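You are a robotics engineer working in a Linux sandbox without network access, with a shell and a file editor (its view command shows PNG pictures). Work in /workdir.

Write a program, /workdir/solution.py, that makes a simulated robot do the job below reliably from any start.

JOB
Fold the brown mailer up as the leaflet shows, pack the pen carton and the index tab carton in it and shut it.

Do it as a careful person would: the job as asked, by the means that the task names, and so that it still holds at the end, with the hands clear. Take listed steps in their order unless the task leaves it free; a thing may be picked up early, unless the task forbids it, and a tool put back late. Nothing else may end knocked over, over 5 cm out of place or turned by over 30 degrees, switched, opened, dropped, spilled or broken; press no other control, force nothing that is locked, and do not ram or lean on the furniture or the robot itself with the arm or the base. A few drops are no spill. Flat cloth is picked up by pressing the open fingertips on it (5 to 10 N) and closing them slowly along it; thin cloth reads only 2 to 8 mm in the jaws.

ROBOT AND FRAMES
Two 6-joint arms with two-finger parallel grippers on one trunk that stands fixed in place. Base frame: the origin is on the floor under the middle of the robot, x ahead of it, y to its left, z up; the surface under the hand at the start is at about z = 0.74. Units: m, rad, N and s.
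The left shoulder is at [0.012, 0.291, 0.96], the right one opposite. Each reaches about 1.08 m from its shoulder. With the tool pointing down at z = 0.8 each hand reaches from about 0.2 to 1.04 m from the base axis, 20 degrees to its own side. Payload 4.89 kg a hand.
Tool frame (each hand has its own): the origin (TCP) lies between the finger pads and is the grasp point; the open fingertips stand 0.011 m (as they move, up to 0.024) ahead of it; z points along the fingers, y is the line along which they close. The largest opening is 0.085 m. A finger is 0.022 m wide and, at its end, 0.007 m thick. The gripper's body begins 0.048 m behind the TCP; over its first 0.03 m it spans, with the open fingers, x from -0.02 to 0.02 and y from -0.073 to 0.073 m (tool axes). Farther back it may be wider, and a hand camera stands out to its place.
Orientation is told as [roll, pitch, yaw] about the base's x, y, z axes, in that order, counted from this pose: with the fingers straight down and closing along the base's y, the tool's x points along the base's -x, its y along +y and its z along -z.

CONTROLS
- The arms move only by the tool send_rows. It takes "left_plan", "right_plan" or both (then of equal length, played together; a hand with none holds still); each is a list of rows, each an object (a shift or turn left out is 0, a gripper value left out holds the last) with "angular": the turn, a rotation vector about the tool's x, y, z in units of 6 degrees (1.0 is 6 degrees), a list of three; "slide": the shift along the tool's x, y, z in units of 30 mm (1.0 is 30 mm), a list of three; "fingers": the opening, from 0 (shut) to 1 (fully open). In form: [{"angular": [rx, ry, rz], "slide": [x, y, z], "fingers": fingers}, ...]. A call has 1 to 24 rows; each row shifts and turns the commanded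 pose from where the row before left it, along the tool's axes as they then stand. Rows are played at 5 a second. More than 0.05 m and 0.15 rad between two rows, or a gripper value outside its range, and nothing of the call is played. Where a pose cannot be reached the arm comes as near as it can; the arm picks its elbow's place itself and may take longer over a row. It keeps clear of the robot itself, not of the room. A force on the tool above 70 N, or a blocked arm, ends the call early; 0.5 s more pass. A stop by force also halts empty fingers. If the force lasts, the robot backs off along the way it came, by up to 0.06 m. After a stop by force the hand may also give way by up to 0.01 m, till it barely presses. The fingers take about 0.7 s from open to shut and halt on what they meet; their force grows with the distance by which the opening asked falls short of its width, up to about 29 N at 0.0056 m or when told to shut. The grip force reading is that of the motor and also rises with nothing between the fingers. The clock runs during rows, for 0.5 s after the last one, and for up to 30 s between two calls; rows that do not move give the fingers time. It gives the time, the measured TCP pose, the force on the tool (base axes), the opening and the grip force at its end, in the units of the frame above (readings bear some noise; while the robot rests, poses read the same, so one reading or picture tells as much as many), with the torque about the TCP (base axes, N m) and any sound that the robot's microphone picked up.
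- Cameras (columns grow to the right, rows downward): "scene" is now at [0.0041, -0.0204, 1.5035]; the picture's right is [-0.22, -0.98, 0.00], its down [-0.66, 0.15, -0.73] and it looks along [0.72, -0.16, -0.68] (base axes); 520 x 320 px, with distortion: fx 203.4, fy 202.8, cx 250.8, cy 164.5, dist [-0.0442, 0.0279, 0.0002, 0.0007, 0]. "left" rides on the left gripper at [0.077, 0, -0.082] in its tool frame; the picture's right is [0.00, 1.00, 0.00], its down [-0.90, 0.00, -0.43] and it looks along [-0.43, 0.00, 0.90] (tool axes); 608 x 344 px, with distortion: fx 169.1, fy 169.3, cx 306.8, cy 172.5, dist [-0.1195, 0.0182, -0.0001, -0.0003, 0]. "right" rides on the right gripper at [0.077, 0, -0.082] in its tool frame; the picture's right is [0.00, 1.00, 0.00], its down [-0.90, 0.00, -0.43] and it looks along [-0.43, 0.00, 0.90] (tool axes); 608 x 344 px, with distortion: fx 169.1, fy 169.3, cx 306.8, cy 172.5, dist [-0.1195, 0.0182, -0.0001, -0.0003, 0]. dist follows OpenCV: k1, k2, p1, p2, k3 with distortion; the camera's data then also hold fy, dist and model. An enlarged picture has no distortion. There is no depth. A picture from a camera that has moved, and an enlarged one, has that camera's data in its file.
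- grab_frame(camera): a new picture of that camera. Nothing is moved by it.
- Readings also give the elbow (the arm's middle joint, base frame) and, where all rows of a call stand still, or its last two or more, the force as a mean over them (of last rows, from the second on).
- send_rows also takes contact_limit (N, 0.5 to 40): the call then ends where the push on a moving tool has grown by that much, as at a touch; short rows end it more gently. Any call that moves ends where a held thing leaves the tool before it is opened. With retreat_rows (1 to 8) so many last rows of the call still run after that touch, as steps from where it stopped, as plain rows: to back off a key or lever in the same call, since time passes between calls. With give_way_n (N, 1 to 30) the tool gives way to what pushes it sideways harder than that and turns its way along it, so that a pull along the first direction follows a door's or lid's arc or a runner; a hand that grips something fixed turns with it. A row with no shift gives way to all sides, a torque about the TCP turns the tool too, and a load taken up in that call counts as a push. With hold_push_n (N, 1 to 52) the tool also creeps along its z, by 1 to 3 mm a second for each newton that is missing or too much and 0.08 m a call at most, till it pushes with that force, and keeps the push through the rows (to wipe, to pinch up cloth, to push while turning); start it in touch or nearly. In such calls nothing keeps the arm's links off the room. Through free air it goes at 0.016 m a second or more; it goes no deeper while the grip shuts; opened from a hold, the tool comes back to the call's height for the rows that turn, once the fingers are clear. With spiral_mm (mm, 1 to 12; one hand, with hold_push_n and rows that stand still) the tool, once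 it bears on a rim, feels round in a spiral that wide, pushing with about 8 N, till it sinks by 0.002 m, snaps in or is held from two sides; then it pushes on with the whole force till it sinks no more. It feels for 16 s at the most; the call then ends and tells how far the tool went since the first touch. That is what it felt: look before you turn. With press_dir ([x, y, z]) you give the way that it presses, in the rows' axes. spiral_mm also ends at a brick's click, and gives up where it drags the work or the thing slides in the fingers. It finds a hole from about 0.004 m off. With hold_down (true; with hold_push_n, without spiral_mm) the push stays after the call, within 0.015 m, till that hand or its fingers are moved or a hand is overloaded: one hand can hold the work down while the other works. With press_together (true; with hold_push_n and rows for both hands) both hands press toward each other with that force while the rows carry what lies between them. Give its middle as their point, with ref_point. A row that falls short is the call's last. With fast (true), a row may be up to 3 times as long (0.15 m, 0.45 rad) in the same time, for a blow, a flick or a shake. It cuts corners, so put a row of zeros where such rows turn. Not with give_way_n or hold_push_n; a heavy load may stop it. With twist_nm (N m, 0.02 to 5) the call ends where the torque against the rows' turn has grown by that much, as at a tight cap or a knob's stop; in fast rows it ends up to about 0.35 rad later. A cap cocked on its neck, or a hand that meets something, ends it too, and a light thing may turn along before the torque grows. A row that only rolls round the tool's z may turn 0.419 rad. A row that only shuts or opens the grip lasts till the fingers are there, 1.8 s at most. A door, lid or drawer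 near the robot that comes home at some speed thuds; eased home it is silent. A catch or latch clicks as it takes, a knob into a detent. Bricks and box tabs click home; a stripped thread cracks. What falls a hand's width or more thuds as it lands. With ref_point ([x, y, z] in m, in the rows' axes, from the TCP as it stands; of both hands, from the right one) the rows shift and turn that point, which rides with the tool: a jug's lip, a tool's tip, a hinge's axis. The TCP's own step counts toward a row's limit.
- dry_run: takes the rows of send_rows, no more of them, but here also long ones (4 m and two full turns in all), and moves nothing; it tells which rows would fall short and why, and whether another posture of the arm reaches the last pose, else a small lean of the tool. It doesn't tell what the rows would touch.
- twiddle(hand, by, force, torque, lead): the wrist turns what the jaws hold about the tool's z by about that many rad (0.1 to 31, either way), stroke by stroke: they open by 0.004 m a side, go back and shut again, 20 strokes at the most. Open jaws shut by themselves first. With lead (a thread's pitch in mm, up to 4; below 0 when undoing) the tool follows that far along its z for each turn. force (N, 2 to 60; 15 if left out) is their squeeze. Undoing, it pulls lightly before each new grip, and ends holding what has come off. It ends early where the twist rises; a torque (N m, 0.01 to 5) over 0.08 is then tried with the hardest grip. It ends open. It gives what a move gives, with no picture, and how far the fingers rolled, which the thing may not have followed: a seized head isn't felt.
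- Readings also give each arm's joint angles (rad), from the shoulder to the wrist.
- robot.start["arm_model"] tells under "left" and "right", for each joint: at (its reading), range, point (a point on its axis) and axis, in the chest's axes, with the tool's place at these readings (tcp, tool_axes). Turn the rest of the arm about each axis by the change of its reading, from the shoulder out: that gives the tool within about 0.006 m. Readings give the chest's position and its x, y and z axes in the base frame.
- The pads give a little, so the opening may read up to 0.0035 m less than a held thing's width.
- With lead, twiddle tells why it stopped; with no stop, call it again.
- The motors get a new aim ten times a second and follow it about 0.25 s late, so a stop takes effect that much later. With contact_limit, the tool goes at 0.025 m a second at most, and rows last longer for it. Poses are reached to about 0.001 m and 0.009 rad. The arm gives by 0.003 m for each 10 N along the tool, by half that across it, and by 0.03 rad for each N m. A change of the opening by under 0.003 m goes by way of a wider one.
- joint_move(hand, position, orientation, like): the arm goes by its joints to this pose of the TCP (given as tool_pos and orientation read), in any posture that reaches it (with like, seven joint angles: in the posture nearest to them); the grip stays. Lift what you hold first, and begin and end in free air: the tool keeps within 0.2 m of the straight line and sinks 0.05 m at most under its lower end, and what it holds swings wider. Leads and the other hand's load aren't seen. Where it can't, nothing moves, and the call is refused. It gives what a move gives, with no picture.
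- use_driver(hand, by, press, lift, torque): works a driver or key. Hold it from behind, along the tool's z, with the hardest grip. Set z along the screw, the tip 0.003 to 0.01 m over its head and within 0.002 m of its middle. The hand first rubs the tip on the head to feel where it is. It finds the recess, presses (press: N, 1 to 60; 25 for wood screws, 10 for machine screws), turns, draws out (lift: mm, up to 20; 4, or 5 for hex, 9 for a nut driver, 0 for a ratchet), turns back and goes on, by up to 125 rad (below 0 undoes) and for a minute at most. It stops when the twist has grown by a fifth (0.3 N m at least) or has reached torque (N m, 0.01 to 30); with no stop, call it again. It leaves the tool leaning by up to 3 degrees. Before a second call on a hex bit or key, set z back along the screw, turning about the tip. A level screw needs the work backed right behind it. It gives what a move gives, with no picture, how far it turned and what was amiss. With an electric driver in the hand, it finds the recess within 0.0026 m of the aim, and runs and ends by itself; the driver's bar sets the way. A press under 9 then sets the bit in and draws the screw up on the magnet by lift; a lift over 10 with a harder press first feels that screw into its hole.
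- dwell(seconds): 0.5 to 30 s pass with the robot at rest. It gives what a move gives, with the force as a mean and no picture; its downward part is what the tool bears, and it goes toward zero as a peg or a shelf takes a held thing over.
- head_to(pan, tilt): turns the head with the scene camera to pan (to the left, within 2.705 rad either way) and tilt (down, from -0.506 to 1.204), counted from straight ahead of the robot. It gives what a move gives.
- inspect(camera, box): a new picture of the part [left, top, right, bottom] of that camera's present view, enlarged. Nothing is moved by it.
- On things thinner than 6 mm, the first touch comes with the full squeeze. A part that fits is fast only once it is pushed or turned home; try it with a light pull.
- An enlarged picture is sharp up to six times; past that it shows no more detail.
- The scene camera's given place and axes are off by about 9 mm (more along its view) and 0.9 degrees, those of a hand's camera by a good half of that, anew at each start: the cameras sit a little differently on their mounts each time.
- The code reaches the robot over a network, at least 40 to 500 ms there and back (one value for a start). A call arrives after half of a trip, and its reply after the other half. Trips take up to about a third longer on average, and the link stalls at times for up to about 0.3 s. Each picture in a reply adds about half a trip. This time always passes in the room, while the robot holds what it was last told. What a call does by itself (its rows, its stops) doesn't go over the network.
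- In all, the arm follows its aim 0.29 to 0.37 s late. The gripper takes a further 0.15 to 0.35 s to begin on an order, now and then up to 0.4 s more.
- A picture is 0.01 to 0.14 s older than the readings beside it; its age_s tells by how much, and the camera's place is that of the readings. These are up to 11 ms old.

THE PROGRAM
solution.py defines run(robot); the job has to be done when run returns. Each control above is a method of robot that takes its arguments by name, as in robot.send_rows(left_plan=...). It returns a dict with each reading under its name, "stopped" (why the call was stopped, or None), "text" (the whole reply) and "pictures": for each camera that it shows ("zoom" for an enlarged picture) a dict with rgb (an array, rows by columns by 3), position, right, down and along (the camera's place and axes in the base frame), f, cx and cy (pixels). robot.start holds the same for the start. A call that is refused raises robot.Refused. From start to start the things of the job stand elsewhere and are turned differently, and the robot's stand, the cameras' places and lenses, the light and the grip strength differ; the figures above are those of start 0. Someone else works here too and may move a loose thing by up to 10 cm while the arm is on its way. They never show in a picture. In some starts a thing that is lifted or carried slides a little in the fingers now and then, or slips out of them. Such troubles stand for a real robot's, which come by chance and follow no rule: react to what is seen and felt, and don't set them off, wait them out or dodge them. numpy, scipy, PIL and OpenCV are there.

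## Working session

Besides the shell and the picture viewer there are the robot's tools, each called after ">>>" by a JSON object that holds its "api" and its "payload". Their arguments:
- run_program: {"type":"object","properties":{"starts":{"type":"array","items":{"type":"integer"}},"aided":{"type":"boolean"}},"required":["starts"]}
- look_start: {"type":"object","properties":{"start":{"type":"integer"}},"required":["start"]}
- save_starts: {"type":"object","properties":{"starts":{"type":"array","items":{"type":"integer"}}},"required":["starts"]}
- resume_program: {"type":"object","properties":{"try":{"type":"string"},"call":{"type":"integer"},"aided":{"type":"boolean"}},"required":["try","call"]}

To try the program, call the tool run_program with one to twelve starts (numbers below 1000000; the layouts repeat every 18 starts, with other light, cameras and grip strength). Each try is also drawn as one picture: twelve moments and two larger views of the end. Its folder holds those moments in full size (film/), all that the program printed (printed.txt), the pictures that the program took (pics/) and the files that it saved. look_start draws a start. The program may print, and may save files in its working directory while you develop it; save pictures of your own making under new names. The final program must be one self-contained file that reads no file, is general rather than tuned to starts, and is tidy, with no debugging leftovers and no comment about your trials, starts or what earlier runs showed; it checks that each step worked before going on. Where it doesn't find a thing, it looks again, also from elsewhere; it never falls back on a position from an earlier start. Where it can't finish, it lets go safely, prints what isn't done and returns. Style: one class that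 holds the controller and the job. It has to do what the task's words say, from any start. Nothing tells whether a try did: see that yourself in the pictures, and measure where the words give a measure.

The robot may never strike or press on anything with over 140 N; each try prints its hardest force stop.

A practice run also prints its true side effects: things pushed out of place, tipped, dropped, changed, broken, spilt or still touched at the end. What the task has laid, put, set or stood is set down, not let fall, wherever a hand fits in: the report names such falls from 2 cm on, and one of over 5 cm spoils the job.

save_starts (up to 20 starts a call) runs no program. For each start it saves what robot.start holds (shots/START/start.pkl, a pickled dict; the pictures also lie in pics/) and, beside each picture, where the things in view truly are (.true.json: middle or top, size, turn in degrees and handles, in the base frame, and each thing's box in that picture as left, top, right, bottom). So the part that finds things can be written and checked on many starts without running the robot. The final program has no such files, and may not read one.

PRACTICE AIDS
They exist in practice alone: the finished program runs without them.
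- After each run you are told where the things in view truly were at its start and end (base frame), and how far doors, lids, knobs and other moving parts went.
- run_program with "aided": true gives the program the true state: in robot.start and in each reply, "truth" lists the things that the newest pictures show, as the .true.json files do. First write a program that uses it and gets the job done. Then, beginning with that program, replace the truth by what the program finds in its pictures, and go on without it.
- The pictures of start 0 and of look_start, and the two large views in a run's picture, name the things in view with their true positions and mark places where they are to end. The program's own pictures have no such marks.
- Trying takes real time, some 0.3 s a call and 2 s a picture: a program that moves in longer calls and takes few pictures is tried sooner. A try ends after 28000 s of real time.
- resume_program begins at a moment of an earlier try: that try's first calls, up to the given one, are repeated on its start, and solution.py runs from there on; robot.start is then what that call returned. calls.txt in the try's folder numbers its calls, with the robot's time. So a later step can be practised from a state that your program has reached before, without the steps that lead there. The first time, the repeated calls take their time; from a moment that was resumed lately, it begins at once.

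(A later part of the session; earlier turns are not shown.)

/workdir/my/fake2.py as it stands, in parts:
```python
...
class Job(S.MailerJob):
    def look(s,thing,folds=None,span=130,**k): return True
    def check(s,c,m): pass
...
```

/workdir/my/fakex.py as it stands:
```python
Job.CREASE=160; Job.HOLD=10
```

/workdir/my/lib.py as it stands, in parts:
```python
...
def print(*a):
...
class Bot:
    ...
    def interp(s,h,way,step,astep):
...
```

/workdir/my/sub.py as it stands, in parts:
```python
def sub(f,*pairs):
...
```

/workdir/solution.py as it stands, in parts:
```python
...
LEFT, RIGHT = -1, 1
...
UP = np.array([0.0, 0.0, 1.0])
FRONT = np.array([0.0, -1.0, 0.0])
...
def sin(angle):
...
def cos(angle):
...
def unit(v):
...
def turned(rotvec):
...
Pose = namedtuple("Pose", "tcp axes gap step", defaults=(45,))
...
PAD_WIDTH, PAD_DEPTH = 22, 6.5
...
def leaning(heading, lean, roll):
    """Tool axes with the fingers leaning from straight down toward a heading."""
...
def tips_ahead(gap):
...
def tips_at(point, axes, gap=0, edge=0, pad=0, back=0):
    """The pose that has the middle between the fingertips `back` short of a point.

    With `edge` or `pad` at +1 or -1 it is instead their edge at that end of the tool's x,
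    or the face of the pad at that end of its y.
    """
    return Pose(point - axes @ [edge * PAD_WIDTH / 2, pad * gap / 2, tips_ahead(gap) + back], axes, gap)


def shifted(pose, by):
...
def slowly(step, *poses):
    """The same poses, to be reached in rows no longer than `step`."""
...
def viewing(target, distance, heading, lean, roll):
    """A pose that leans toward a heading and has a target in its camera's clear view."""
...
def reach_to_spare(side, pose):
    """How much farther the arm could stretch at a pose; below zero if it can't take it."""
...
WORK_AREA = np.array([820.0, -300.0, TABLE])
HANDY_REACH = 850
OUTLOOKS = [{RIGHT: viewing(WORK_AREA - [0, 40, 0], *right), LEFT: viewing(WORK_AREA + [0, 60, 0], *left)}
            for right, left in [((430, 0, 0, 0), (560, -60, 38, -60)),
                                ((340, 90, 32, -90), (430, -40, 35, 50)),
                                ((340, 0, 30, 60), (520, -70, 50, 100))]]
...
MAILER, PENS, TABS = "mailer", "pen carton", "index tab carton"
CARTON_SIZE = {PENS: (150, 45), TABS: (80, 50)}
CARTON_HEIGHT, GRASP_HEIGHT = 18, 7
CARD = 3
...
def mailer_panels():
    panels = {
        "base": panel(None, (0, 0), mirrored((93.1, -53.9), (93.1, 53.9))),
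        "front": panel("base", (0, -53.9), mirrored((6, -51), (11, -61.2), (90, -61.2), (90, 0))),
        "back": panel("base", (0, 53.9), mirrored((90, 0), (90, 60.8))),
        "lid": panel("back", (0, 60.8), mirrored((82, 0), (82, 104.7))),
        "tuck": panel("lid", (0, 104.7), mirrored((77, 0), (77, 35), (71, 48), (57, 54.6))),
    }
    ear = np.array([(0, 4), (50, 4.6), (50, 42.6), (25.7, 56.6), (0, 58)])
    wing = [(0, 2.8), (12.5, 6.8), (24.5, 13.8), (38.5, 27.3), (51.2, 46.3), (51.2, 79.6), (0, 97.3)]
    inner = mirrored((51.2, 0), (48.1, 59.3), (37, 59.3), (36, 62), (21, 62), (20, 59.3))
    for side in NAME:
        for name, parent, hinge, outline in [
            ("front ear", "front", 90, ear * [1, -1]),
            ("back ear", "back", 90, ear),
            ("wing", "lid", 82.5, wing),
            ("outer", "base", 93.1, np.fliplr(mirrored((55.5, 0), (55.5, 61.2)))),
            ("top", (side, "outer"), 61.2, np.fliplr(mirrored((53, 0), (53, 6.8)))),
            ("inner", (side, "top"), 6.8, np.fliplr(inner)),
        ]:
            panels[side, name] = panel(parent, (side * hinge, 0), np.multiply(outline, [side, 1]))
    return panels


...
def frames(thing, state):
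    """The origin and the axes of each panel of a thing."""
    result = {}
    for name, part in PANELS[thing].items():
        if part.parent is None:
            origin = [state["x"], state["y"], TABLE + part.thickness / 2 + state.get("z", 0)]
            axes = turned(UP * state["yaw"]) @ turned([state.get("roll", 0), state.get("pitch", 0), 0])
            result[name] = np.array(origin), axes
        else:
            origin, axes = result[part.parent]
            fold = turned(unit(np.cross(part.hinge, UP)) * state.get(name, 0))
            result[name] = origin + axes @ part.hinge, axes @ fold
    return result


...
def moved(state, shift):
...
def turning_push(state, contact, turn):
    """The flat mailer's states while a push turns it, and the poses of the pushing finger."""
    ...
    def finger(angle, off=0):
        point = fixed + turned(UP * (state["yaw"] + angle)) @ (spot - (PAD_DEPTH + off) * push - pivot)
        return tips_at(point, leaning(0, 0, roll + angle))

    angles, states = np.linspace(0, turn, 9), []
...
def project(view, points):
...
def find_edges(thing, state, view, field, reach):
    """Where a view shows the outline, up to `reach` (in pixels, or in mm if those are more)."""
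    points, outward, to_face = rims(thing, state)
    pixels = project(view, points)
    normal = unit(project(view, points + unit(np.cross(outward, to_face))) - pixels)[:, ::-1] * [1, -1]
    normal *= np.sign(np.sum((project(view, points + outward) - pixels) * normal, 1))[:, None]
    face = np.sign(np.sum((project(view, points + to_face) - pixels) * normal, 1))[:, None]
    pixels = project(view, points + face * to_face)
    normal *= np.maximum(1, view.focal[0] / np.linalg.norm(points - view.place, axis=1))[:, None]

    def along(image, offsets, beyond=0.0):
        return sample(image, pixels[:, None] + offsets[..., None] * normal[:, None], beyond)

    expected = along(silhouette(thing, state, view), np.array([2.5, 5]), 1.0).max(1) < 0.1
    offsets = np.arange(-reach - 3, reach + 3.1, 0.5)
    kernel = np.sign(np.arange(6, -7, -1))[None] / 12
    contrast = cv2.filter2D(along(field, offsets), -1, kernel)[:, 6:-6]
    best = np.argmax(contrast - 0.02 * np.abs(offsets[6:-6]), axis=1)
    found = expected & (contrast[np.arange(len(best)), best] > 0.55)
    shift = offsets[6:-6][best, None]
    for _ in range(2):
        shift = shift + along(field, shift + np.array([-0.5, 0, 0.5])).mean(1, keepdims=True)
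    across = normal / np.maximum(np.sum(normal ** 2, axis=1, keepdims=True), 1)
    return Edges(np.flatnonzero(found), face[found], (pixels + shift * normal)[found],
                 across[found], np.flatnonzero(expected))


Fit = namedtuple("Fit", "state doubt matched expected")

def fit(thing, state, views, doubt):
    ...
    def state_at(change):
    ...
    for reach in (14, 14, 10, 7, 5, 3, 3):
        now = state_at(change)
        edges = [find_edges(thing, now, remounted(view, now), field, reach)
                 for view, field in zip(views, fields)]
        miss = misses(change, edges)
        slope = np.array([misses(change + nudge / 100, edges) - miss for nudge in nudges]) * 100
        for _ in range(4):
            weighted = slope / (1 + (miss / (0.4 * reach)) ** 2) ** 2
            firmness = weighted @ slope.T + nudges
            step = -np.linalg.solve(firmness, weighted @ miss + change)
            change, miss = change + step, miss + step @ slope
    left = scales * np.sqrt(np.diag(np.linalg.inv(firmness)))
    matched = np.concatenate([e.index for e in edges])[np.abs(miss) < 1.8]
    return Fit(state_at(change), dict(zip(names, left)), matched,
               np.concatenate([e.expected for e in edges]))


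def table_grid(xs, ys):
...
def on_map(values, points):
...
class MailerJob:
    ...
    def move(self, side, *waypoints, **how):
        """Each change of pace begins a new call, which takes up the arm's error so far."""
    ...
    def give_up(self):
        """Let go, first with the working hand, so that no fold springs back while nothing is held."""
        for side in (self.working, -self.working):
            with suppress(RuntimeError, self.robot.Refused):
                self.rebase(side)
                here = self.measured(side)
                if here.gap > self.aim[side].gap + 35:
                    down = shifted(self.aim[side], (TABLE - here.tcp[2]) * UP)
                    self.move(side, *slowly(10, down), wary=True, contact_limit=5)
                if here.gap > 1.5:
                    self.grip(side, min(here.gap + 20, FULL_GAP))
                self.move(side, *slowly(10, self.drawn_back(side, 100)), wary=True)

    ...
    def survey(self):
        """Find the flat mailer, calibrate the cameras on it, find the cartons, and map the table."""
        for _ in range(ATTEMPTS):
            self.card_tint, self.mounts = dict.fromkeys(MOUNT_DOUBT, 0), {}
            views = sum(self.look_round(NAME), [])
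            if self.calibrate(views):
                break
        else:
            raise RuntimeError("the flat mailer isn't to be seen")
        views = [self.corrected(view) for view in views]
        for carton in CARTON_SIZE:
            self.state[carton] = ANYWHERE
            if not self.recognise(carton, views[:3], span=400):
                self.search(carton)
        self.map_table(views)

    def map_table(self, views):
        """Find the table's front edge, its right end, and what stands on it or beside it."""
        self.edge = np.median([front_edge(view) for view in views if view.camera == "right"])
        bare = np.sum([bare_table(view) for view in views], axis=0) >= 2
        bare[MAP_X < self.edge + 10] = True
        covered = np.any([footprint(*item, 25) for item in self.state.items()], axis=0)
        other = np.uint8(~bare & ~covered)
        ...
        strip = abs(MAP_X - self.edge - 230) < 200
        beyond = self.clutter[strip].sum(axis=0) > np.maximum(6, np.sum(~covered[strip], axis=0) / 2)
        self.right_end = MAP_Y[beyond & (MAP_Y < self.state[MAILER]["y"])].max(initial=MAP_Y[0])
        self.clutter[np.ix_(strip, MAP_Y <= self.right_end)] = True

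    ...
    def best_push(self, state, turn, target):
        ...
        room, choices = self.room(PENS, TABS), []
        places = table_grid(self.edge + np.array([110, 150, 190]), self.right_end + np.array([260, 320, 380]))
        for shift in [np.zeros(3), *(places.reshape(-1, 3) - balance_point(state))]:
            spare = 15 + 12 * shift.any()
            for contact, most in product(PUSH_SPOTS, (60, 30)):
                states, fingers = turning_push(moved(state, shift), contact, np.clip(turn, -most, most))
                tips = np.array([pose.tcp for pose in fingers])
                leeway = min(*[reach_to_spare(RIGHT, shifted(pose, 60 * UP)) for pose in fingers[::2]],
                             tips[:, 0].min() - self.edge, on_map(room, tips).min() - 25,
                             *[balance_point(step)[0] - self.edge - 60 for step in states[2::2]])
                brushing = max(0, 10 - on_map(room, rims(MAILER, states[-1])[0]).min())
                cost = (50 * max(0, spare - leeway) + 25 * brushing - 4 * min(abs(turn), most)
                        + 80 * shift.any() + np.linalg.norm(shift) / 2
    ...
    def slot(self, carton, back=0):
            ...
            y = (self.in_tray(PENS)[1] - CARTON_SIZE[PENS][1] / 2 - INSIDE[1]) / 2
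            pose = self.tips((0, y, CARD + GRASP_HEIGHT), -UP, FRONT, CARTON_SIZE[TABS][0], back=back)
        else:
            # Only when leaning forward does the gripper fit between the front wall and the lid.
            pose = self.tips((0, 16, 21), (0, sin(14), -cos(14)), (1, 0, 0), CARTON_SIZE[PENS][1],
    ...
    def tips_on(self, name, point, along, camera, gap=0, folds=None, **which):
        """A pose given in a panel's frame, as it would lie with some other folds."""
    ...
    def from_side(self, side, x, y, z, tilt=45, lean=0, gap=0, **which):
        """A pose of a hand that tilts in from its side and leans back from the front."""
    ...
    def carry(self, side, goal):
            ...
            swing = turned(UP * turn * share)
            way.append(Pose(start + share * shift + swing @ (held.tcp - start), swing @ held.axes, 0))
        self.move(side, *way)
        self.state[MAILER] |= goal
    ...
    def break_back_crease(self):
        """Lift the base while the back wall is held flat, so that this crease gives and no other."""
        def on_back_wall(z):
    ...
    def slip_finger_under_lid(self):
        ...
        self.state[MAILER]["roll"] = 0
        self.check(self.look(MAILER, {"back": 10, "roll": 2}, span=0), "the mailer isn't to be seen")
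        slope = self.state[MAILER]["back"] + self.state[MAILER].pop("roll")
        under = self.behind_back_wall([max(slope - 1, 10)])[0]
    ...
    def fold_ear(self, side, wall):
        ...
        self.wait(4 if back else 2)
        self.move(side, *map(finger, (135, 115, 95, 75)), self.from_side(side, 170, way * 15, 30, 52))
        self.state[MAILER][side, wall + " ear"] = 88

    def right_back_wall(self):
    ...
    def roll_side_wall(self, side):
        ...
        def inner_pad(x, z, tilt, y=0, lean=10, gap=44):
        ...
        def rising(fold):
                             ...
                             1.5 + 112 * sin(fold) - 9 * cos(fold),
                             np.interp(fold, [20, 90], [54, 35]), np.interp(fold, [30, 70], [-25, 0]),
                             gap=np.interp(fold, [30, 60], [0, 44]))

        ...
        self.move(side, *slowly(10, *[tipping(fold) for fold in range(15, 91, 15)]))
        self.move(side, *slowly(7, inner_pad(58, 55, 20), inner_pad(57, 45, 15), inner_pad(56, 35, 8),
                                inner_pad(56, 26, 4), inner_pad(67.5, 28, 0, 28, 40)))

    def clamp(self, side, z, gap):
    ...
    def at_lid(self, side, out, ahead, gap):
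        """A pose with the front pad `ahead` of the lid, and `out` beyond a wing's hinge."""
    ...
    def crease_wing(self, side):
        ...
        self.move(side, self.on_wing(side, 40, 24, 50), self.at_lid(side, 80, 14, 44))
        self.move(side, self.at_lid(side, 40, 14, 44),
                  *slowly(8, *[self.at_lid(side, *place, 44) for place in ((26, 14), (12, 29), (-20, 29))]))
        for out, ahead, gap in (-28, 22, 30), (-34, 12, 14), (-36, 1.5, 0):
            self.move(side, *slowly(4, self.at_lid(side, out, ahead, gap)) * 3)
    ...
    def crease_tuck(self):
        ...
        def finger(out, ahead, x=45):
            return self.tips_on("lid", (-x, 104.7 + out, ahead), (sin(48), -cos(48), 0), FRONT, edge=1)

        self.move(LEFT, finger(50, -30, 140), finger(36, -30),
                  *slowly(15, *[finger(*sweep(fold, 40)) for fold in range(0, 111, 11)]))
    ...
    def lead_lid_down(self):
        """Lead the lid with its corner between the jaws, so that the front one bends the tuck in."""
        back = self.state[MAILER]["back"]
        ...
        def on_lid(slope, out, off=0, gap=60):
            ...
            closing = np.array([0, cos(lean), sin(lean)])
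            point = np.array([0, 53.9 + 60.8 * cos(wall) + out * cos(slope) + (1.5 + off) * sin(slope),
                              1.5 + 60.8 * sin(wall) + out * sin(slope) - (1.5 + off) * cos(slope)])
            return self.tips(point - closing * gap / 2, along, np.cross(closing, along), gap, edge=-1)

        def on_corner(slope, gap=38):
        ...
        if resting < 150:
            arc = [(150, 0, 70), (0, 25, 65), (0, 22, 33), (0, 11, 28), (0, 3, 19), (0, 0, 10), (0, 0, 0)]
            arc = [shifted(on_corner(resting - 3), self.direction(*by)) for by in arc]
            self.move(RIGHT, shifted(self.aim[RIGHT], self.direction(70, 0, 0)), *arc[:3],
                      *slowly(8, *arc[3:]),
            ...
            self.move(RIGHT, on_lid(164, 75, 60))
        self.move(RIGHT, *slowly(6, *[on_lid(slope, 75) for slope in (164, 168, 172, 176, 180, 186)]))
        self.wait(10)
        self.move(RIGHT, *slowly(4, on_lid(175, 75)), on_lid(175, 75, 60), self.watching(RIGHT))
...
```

```bash
cd /workdir && cat > my/unused.py <<'E'
import ast,re,collections
s=open('/workdir/solution.py').read()
t=ast.parse(s)
cnt=collections.Counter(re.findall(r'[A-Za-z_]\w*',s))
for n in ast.walk(t):
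    if isinstance(n,ast.FunctionDef):
        if cnt[n.name]<2: print('unused fn',n.name)
        used={x.id for x in ast.walk(n) if isinstance(x,ast.Name) and isinstance(x.ctx,ast.Load)}
        for a in n.args.args:
            if a.arg not in used and a.arg!='self': print('unused arg',n.name,a.arg)
        for x in ast.walk(n):
            if isinstance(x,ast.Name) and isinstance(x.ctx,ast.Store) and x.id not in used and x.id!='_': print('unused var',n.name,x.id)
for n in t.body:
    if isinstance(n,ast.Assign):
        for x in ast.walk(n.targets[0]):
            if isinstance(x,ast.Name) and cnt[x.id]<2: print('unused const',x.id)
E
python my/build.py final && python my/unused.py; grep -n "\.doubt" solution.py; cat my/sub.py
```

```text
unused var scan score
unused var scan score
unused fn __init__
def sub(f,*pairs):
    import glob
    f=glob.glob(f'/workdir/src/{f}_*.py')[0]; s=open(f).read()
    for a,b in zip(pairs[::2],pairs[1::2]):
        assert s.count(a)==1,(s.count(a),a); s=s.replace(a,b)
    open(f,'w').write(s)
def redo(f,name,text):
    """replace the def of that name"""
    import glob,re
    f=glob.glob(f'/workdir/src/{f}_*.py')[0]; s=open(f).read()
    m=re.search(r'^( *)def %s\('%name,s,re.M); ind=len(m.group(1))
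    e=re.compile(r'\n+(?=^ {0,%d}\S)|\n*\Z'%ind,re.M).search(s,m.end())
    s=s[:m.start()]+text.strip('\n')+s[e.start():] if text.strip() else s[:m.start()]+s[e.end():]
    open(f,'w').write(s)
```

```bash
cd /workdir && cat src/z_dev.py
```

```text
# DEV ------------------------------------------------------------------------------------
import builtins, pickle, base64, zlib, sys, traceback, time
_log = open('log.txt', 'w')
def log(*a): builtins.print(*a, file=_log, flush=True)
TN = {'front': 'front wall', 'back': 'back wall', 'lid': 'lid', 'tuck': 'tuck flap'}
for _s in NAME:
    for _k, _n in (('front ear',) * 2, ('back ear',) * 2, ('wing', 'lid wing'), ('outer', 'outer wall'), ('top', 'wall top'), ('inner', 'inner wall')):
        TN[_s, _k] = NAME[_s] + ' ' + _n
class Spy:
    def __init__(s, r):
        s.r = r; s.n = CALL0; s.Refused = r.Refused; s.T = {}; s.now = {}; s.start = dict(r.start); s.note(r.start)
        if 'scene' not in s.start.get('pictures', {}): s.start['pictures'] = s.grab_frame(camera='scene')['pictures']
    def note(s, r):
        for t in r.get('truth', []): s.T[t['name']] = s.now[t['name']] = t
        return r
    def __getattr__(s, k):
        def f(**kw):
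            s.n += 1
            if k == 'send_rows': s.now = {}
            return s.note(getattr(s.r, k)(**kw))
        return f
def where():
    fs = [f for f in traceback.extract_stack()[:-2] if f.name not in ('move', 'move_both', 'grip', 'look', 'locate', 'recognise', 'send', 'f', '<genexpr>', 'insist', 'track', 'look_into_tray')]
    return '%s:%d' % (fs[-1].name, fs[-1].lineno)
_fit = fit; FITS = []
def fit(*a):
    r = _fit(*a); FITS.append(r); return r
class Dev(MailerJob):
    shown = {}
    def true_state(s, thing):
        N = s.robot.now
        if thing != MAILER:
            t = N.get(thing)
            return t and {'x': t['centre'][0] * 1e3, 'y': t['centre'][1] * 1e3, 'z': t['centre'][2] * 1e3 - 749, 'yaw': t['yaw'], 'tilt': t['tilt']}
        m = N.get('brown mailer')
        if not m: return None
        A = [0j]; B = [complex(*m['centre'][:2])]
        for k, p in (('back wall', 53.9j), ('front wall', -53.9j), ('left outer wall', -93.1), ('right outer wall', 93.1)):
            if 'brown mailer ' + k in N: A.append(p); B.append(complex(*N['brown mailer ' + k]['pivot'][:2]))
        A = np.array(A); B = np.array(B) * 1e3
        yaw = np.angle(((B - B.mean()) * (A - A.mean()).conj()).sum() + 3500 * np.exp(1j * np.radians(m['yaw'])))
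        o = B.mean() - np.exp(1j * yaw) * A.mean()
        return {'x': o.real, 'y': o.imag, 'yaw': np.degrees(yaw), 'tilt': m['tilt']} | {k: s.robot.T['brown mailer ' + n]['now'] for k, n in TN.items() if 'brown mailer ' + n in s.robot.T}
    def changes(s):
        o = []
        for k, t in s.robot.T.items():
            if 'now' in t and k.startswith('brown') and abs(t['now'] - s.shown.get(k, 0)) > 1.5:
                s.shown[k] = t['now']; o.append(''.join(w[0] for w in k.split()[2:]) + '=%.0f' % t['now'])
        m = s.true_state(MAILER)
        for c in CARTON_SIZE:
            t = s.true_state(c)
            if t and m:
                p = np.array([t['x'] - m['x'], t['y'] - m['y'], 0]) @ turned(UP * m['yaw']); ins = abs(p[0]) < 90 and abs(p[1]) < 55
                p = np.array([p[0], p[1], wrap(t['yaw'] - m['yaw'], 180)] if ins else [t['x'], t['y'], t['yaw']])
                if t['z'] < 25 and abs(p - s.shown.get(c, 999)).max() > 2.5: s.shown[c] = p; o.append('%s%s(%.0f,%.0f,%.0f)' % (c[:3].upper(), 'in' if ins else '', *p))
        return ' '.join(o)
    def send(s, rows, **k):
        super().send(rows, **k); n = s.robot.n; w = where(); o = []
        for h in NAME:
            if h in rows or s.force(h) > 4:
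                o.append('%s%s F%.0f w%.0f' % (NAME[h][0].upper(), ' e' + ','.join('%.0f' % v for v in e) if np.linalg.norm(e := s.measured(h).tcp - s.aim[h].tcp) > 2.5 else '', s.force(h), s.measured(h).gap))
        if w.split(':')[0] in SNAP:
            for c in SNAP[w.split(':')[0]]:
                if c == 'zoom':
                    u = project(s.overview, s.middle(MAILER) + 60 * UP); s.robot.inspect(camera='scene', box=[int(v) for v in (u[0] - 50, u[1] - 31, u[0] + 50, u[1] + 31)])
                else: s.robot.grab_frame(camera=NAME[list(rows)[0] * c] if c in NAME else c)
        log('[%d %.0fs]' % (n, s.reply['time_s']), w, *o, s.changes(), *[l[:200] for l in s.reply['text'].split('\n') if 'joints allow' not in l and not l.startswith(('left_', 'right_', 'time_s', 'chest', 'head '))], (s.reply['stopped'] or '')[:70])
    def recognise(s, thing, views, folds=None, span=130):
        FITS.clear(); g = s.state[thing]; ok = super().recognise(thing, views, folds, span)
        pickle.dump(dict(thing=thing, guess=g, folds=folds, span=span, truth=s.true_state(thing), mounts=s.mounts, tint=s.card_tint, where=where(), n=s.robot.n, state=s.state), open('look%03d.pkl' % s.robot.n, 'wb'))
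        s.report(thing, folds, ok); return ok
    def report(s, thing, folds=None, ok=True):
        st = s.state[thing]; t = s.true_state(thing)
        log('  SEE[%d]' % s.robot.n, where(), thing[:3], 'ok' if ok else 'NO', *['%d/%d' % (len(f.matched), len(f.expected)) for f in FITS], '(%.0f,%.0f,%.0f)' % (st['x'], st['y'], st['yaw']),
            'err %.1f %.1f %.1f' % (st['x'] - t['x'], st['y'] - t['y'], wrap(st['yaw'] - t['yaw'], 360 if thing == MAILER else 180)) + (' tilt%d' % t['tilt'] if t['tilt'] else '') if t else '',
            *['%s=%.0f%s' % (k if isinstance(k, str) else k[1], st.get(k, 0), '(%.0f)' % t[k] if t and k in t else '') for k in folds or ()], '|', s.changes())
    def choose_fold(s, name, folds):
        folds = [s.state[MAILER][name], *folds]; st = dict(s.state[MAILER]); r = super().choose_fold(name, folds); o = []
        for f in folds[1:]:
            d = [(likeness(MAILER, v), silhouette(MAILER, st | {name: f}, v) - silhouette(MAILER, st | {name: folds[0]}, v)) for v in s.last_views]
            o.append((sum((a * b).sum() for a, b in d), sum(abs(b).sum() for a, b in d)))
        a, b = max(o, key=lambda p: p[0] / max(p[1], 1))
        log('  FOLD', name, '%.0f' % r, 'rival %+.2f/%d' % (a / max(b, 1), b)); return r
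    KEEP = ('aim', 'card_tint', 'mounts', 'state', 'edge', 'clutter', 'right_end')
    def mark(s, name):
        d = {k: getattr(s, k) for k in s.KEEP}; d['aim'] = {h: tuple(p) for h, p in s.aim.items()}; d['n'] = s.robot.n
        pickle.dump(d, open('mark_%s.pkl' % name, 'wb')); log('MARK', name, 'call', s.robot.n, 'real %.0f' % (time.time() - T0))
    def steps(s):
        S = super().steps(); names = [f.__name__ for _, f in S]
        if RESUME:
            d = pickle.loads(zlib.decompress(base64.b64decode(RESUME[1])))
            for k in s.KEEP: setattr(s, k, d[k])
            s.aim = {h: Pose(*p) for h, p in s.aim.items()}
        def w(f):
            def g():
                s.mark(f.__name__)
                try: f()
                except Exception: log(traceback.format_exc()[-(150 if 'RuntimeError' in traceback.format_exc() else 700):]); s.views(s.middle(MAILER) + 50 * UP, 300); log(s.changes()); raise
                if f.__name__ == 'survey': s.report(MAILER); log('edge', s.edge)
                if f.__name__ == LAST: s.mark((names + ['end'])[names.index(LAST) + 1])
            return g
        return [(n, w(f)) for n, f in S[names.index(RESUME[0]) if RESUME else 0:names.index(LAST) + 1 if LAST else None]]
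def run(robot):
    global T0; T0 = time.time()
    Dev(Spy(robot)).run(); log('END real %.0f' % (time.time() - T0))
```

```bash
cd /workdir && awk 'length>100' src/[a-d]*.py | wc -l && ls runs | tail -8 && ls -d src_bak*
```

```text
26
047_start27
047_start28
047_start30
048_start25
049_start25
049_start27
049_start28
049_start30
src_bak40
src_bak42
src_bak43
```

```bash
cd /workdir && cp -r src src_bak49 && cat > /tmp/e50.py <<'E'
from sub import *
sub('a',
'''    return Pose(point - axes @ [edge * PAD_WIDTH / 2, pad * gap / 2, tips_ahead(gap) + back], axes, gap)
''','''    offset = [edge * PAD_WIDTH / 2, pad * gap / 2, tips_ahead(gap) + back]
    return Pose(point - axes @ offset, axes, gap)
''',
'''OUTLOOKS = [{RIGHT: viewing(WORK_AREA - [0, 40, 0], *right), LEFT: viewing(WORK_AREA + [0, 60, 0], *left)}
''','''OUTLOOKS = [{RIGHT: viewing(WORK_AREA - [0, 40, 0], *right),
             LEFT: viewing(WORK_AREA + [0, 60, 0], *left)}
''')
sub('b',
'''    wing = [(0, 2.8), (12.5, 6.8), (24.5, 13.8), (38.5, 27.3), (51.2, 46.3), (51.2, 79.6), (0, 97.3)]
''','''    wing = [(0, 2.8), (12.5, 6.8), (24.5, 13.8), (38.5, 27.3), (51.2, 46.3), (51.2, 79.6),
            (0, 97.3)]
''',
'''            axes = turned(UP * state["yaw"]) @ turned([state.get("roll", 0), state.get("pitch", 0), 0])
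            result[name] = np.array(origin), axes
''','''            tilt = turned([state.get("roll", 0), state.get("pitch", 0), 0])
            result[name] = np.array(origin), turned(UP * state["yaw"]) @ tilt
''',
'''        point = fixed + turned(UP * (state["yaw"] + angle)) @ (spot - (PAD_DEPTH + off) * push - pivot)
        return tips_at(point, leaning(0, 0, roll + angle))
''','''        lever = spot - (PAD_DEPTH + off) * push - pivot
        return tips_at(fixed + turned(UP * (state["yaw"] + angle)) @ lever,
                       leaning(0, 0, roll + angle))
''',
'''    normal = unit(project(view, points + unit(np.cross(outward, to_face))) - pixels)[:, ::-1] * [1, -1]
''','''    tangent = unit(project(view, points + unit(np.cross(outward, to_face))) - pixels)
    normal = tangent[:, ::-1] * [1, -1]
''',
'''"state doubt matched expected"''','''"state matched expected"''',
'''            firmness = weighted @ slope.T + nudges
            step = -np.linalg.solve(firmness, weighted @ miss + change)
''','''            step = -np.linalg.solve(weighted @ slope.T + nudges, weighted @ miss + change)
''',
'''    left = scales * np.sqrt(np.diag(np.linalg.inv(firmness)))
''','',
'''    return Fit(state_at(change), dict(zip(names, left)), matched,
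               np.concatenate([e.expected for e in edges]))
''','''    return Fit(state_at(change), matched, np.concatenate([e.expected for e in edges]))
''')
sub('c',
'''"""Let go, first with the working hand, so that no fold springs back while nothing is held."""''',
'''"""Let go with the working hand first, so that folds spring back on a held mailer."""''',
'''"""Find the flat mailer, calibrate the cameras on it, find the cartons, and map the table."""''',
'''"""Find the flat mailer, calibrate the cameras on it, find the cartons, map the table."""''',
'''        beyond = self.clutter[strip].sum(axis=0) > np.maximum(6, np.sum(~covered[strip], axis=0) / 2)
''','''        in_sight = np.sum(~covered[strip], axis=0)
        beyond = self.clutter[strip].sum(axis=0) > np.maximum(6, in_sight / 2)
''')
sub('d',
'''        places = table_grid(self.edge + np.array([110, 150, 190]), self.right_end + np.array([260, 320, 380]))
''','''        places = table_grid([110, 150, 190], [260, 320, 380]) + [self.edge, self.right_end, 0]
''',
'''                states, fingers = turning_push(moved(state, shift), contact, np.clip(turn, -most, most))
                tips = np.array([pose.tcp for pose in fingers])
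                leeway = min(*[reach_to_spare(RIGHT, shifted(pose, 60 * UP)) for pose in fingers[::2]],
                             tips[:, 0].min() - self.edge, on_map(room, tips).min() - 25,
''','''                angle = np.clip(turn, -most, most)
                states, fingers = turning_push(moved(state, shift), contact, angle)
                tips = np.array([pose.tcp for pose in fingers])
                reach = min(reach_to_spare(RIGHT, shifted(pose, 60 * UP)) for pose in fingers[::2])
                leeway = min(reach, tips[:, 0].min() - self.edge, on_map(room, tips).min() - 25,
''',
'''- 4 * min(abs(turn), most)''','''- 4 * abs(angle)''',
'''            pose = self.tips((0, y, CARD + GRASP_HEIGHT), -UP, FRONT, CARTON_SIZE[TABS][0], back=back)
''','''            pose = self.tips((0, y, CARD + GRASP_HEIGHT), -UP, FRONT, CARTON_SIZE[TABS][0],
                             back=back)
''',
'''            way.append(Pose(start + share * shift + swing @ (held.tcp - start), swing @ held.axes, 0))
''','''            tcp = start + share * shift + swing @ (held.tcp - start)
            way.append(Pose(tcp, swing @ held.axes, 0))
''',
'''"""Lift the base while the back wall is held flat, so that this crease gives and no other."""''',
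'''"""Lift the base while the back wall is held flat, so that only this crease gives."""''',
'''        self.check(self.look(MAILER, {"back": 10, "roll": 2}, span=0), "the mailer isn't to be seen")
''','''        seen = self.look(MAILER, {"back": 10, "roll": 2}, span=0)
        self.check(seen, "the mailer isn't to be seen")
''',
'''        self.move(side, *map(finger, (135, 115, 95, 75)), self.from_side(side, 170, way * 15, 30, 52))
''','''        self.move(side, *map(finger, (135, 115, 95, 75)),
                  self.from_side(side, 170, way * 15, 30, 52))
''',
'''                             np.interp(fold, [20, 90], [54, 35]), np.interp(fold, [30, 70], [-25, 0]),
''','''                             tilt=np.interp(fold, [20, 90], [54, 35]),
                             y=np.interp(fold, [30, 70], [-25, 0]),
''',
'''        self.move(side, *slowly(7, inner_pad(58, 55, 20), inner_pad(57, 45, 15), inner_pad(56, 35, 8),
                                inner_pad(56, 26, 4), inner_pad(67.5, 28, 0, 28, 40)))
''','''        inward = [(58, 55, 20), (57, 45, 15), (56, 35, 8), (56, 26, 4), (67.5, 28, 0, 28, 40)]
        self.move(side, *slowly(7, *[inner_pad(*place) for place in inward]))
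''',
'''        self.move(side, self.at_lid(side, 40, 14, 44),
                  *slowly(8, *[self.at_lid(side, *place, 44) for place in ((26, 14), (12, 29), (-20, 29))]))
''','''        way = [self.at_lid(side, *place, 44) for place in ((40, 14), (26, 14), (12, 29), (-20, 29))]
        self.move(side, way[0], *slowly(8, *way[1:]))
''',
'''            return self.tips_on("lid", (-x, 104.7 + out, ahead), (sin(48), -cos(48), 0), FRONT, edge=1)
''','''            return self.tips_on("lid", (-x, 104.7 + out, ahead), (sin(48), -cos(48), 0), FRONT,
                                edge=1)
''',
'''"""Lead the lid with its corner between the jaws, so that the front one bends the tuck in."""''',
'''"""Lead the lid with its corner between the jaws; the front one bends the tuck in."""''',
'''            point = np.array([0, 53.9 + 60.8 * cos(wall) + out * cos(slope) + (1.5 + off) * sin(slope),
                              1.5 + 60.8 * sin(wall) + out * sin(slope) - (1.5 + off) * cos(slope)])
            return self.tips(point - closing * gap / 2, along, np.cross(closing, along), gap, edge=-1)
''','''            y = 53.9 + 60.8 * cos(wall) + out * cos(slope) + (1.5 + off) * sin(slope)
            z = 1.5 + 60.8 * sin(wall) + out * sin(slope) - (1.5 + off) * cos(slope)
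            return self.tips((0, y, z) - closing * gap / 2, along, np.cross(closing, along), gap,
                             edge=-1)
''',
'''            arc = [(150, 0, 70), (0, 25, 65), (0, 22, 33), (0, 11, 28), (0, 3, 19), (0, 0, 10), (0, 0, 0)]
''','''            arc = [(150, 0, 70), (0, 25, 65), (0, 22, 33), (0, 11, 28), (0, 3, 19), (0, 0, 10),
                   (0, 0, 0)]
''',
'''        self.move(RIGHT, *slowly(6, *[on_lid(slope, 75) for slope in (164, 168, 172, 176, 180, 186)]))
''','''        home = [on_lid(slope, 75) for slope in (164, 168, 172, 176, 180, 186)]
        self.move(RIGHT, *slowly(6, *home))
''')
E
PYTHONPATH=my python /tmp/e50.py && awk 'length>100' src/[a-d]*.py; python my/build.py && timeout 500 python my/fake2.py 0 7 2>&1 | tail -20; python my/build.py final && python my/unused.py && python -c "import solution" && tail -5 solution.py
```

```text
start 0
   bring_to_edge:854 right slack 0.019 row 2/2
   drag:872 right slack 0.019 row 1/8
  edge 639.5 -595 t 506 dragm(161,-351,74) push(184,-395,44) dragm(149,-373,44) push(146,-423,14) dragm(124,-334,14) push(98,-376,-16) push(112,-384,-46) push(70,-308,-76) push(39,-291,-97) dragm(24,-308,-97) dragi(212,-76,-12)
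start 7
  edge 588.5 -600 t 459 parkp(133,-102,-52)(162,-65,-52) dragm(83,-337,-121) push(44,-346,-97) dragm(24,-318,-97) dragi(257,-82,4)
unused var scan score
unused var scan score
unused fn __init__
            print(f"Stopped: {trouble}. Not done: {', '.join(name for name, _ in steps)}.")


def run(robot):
    MailerJob(robot).run()
```

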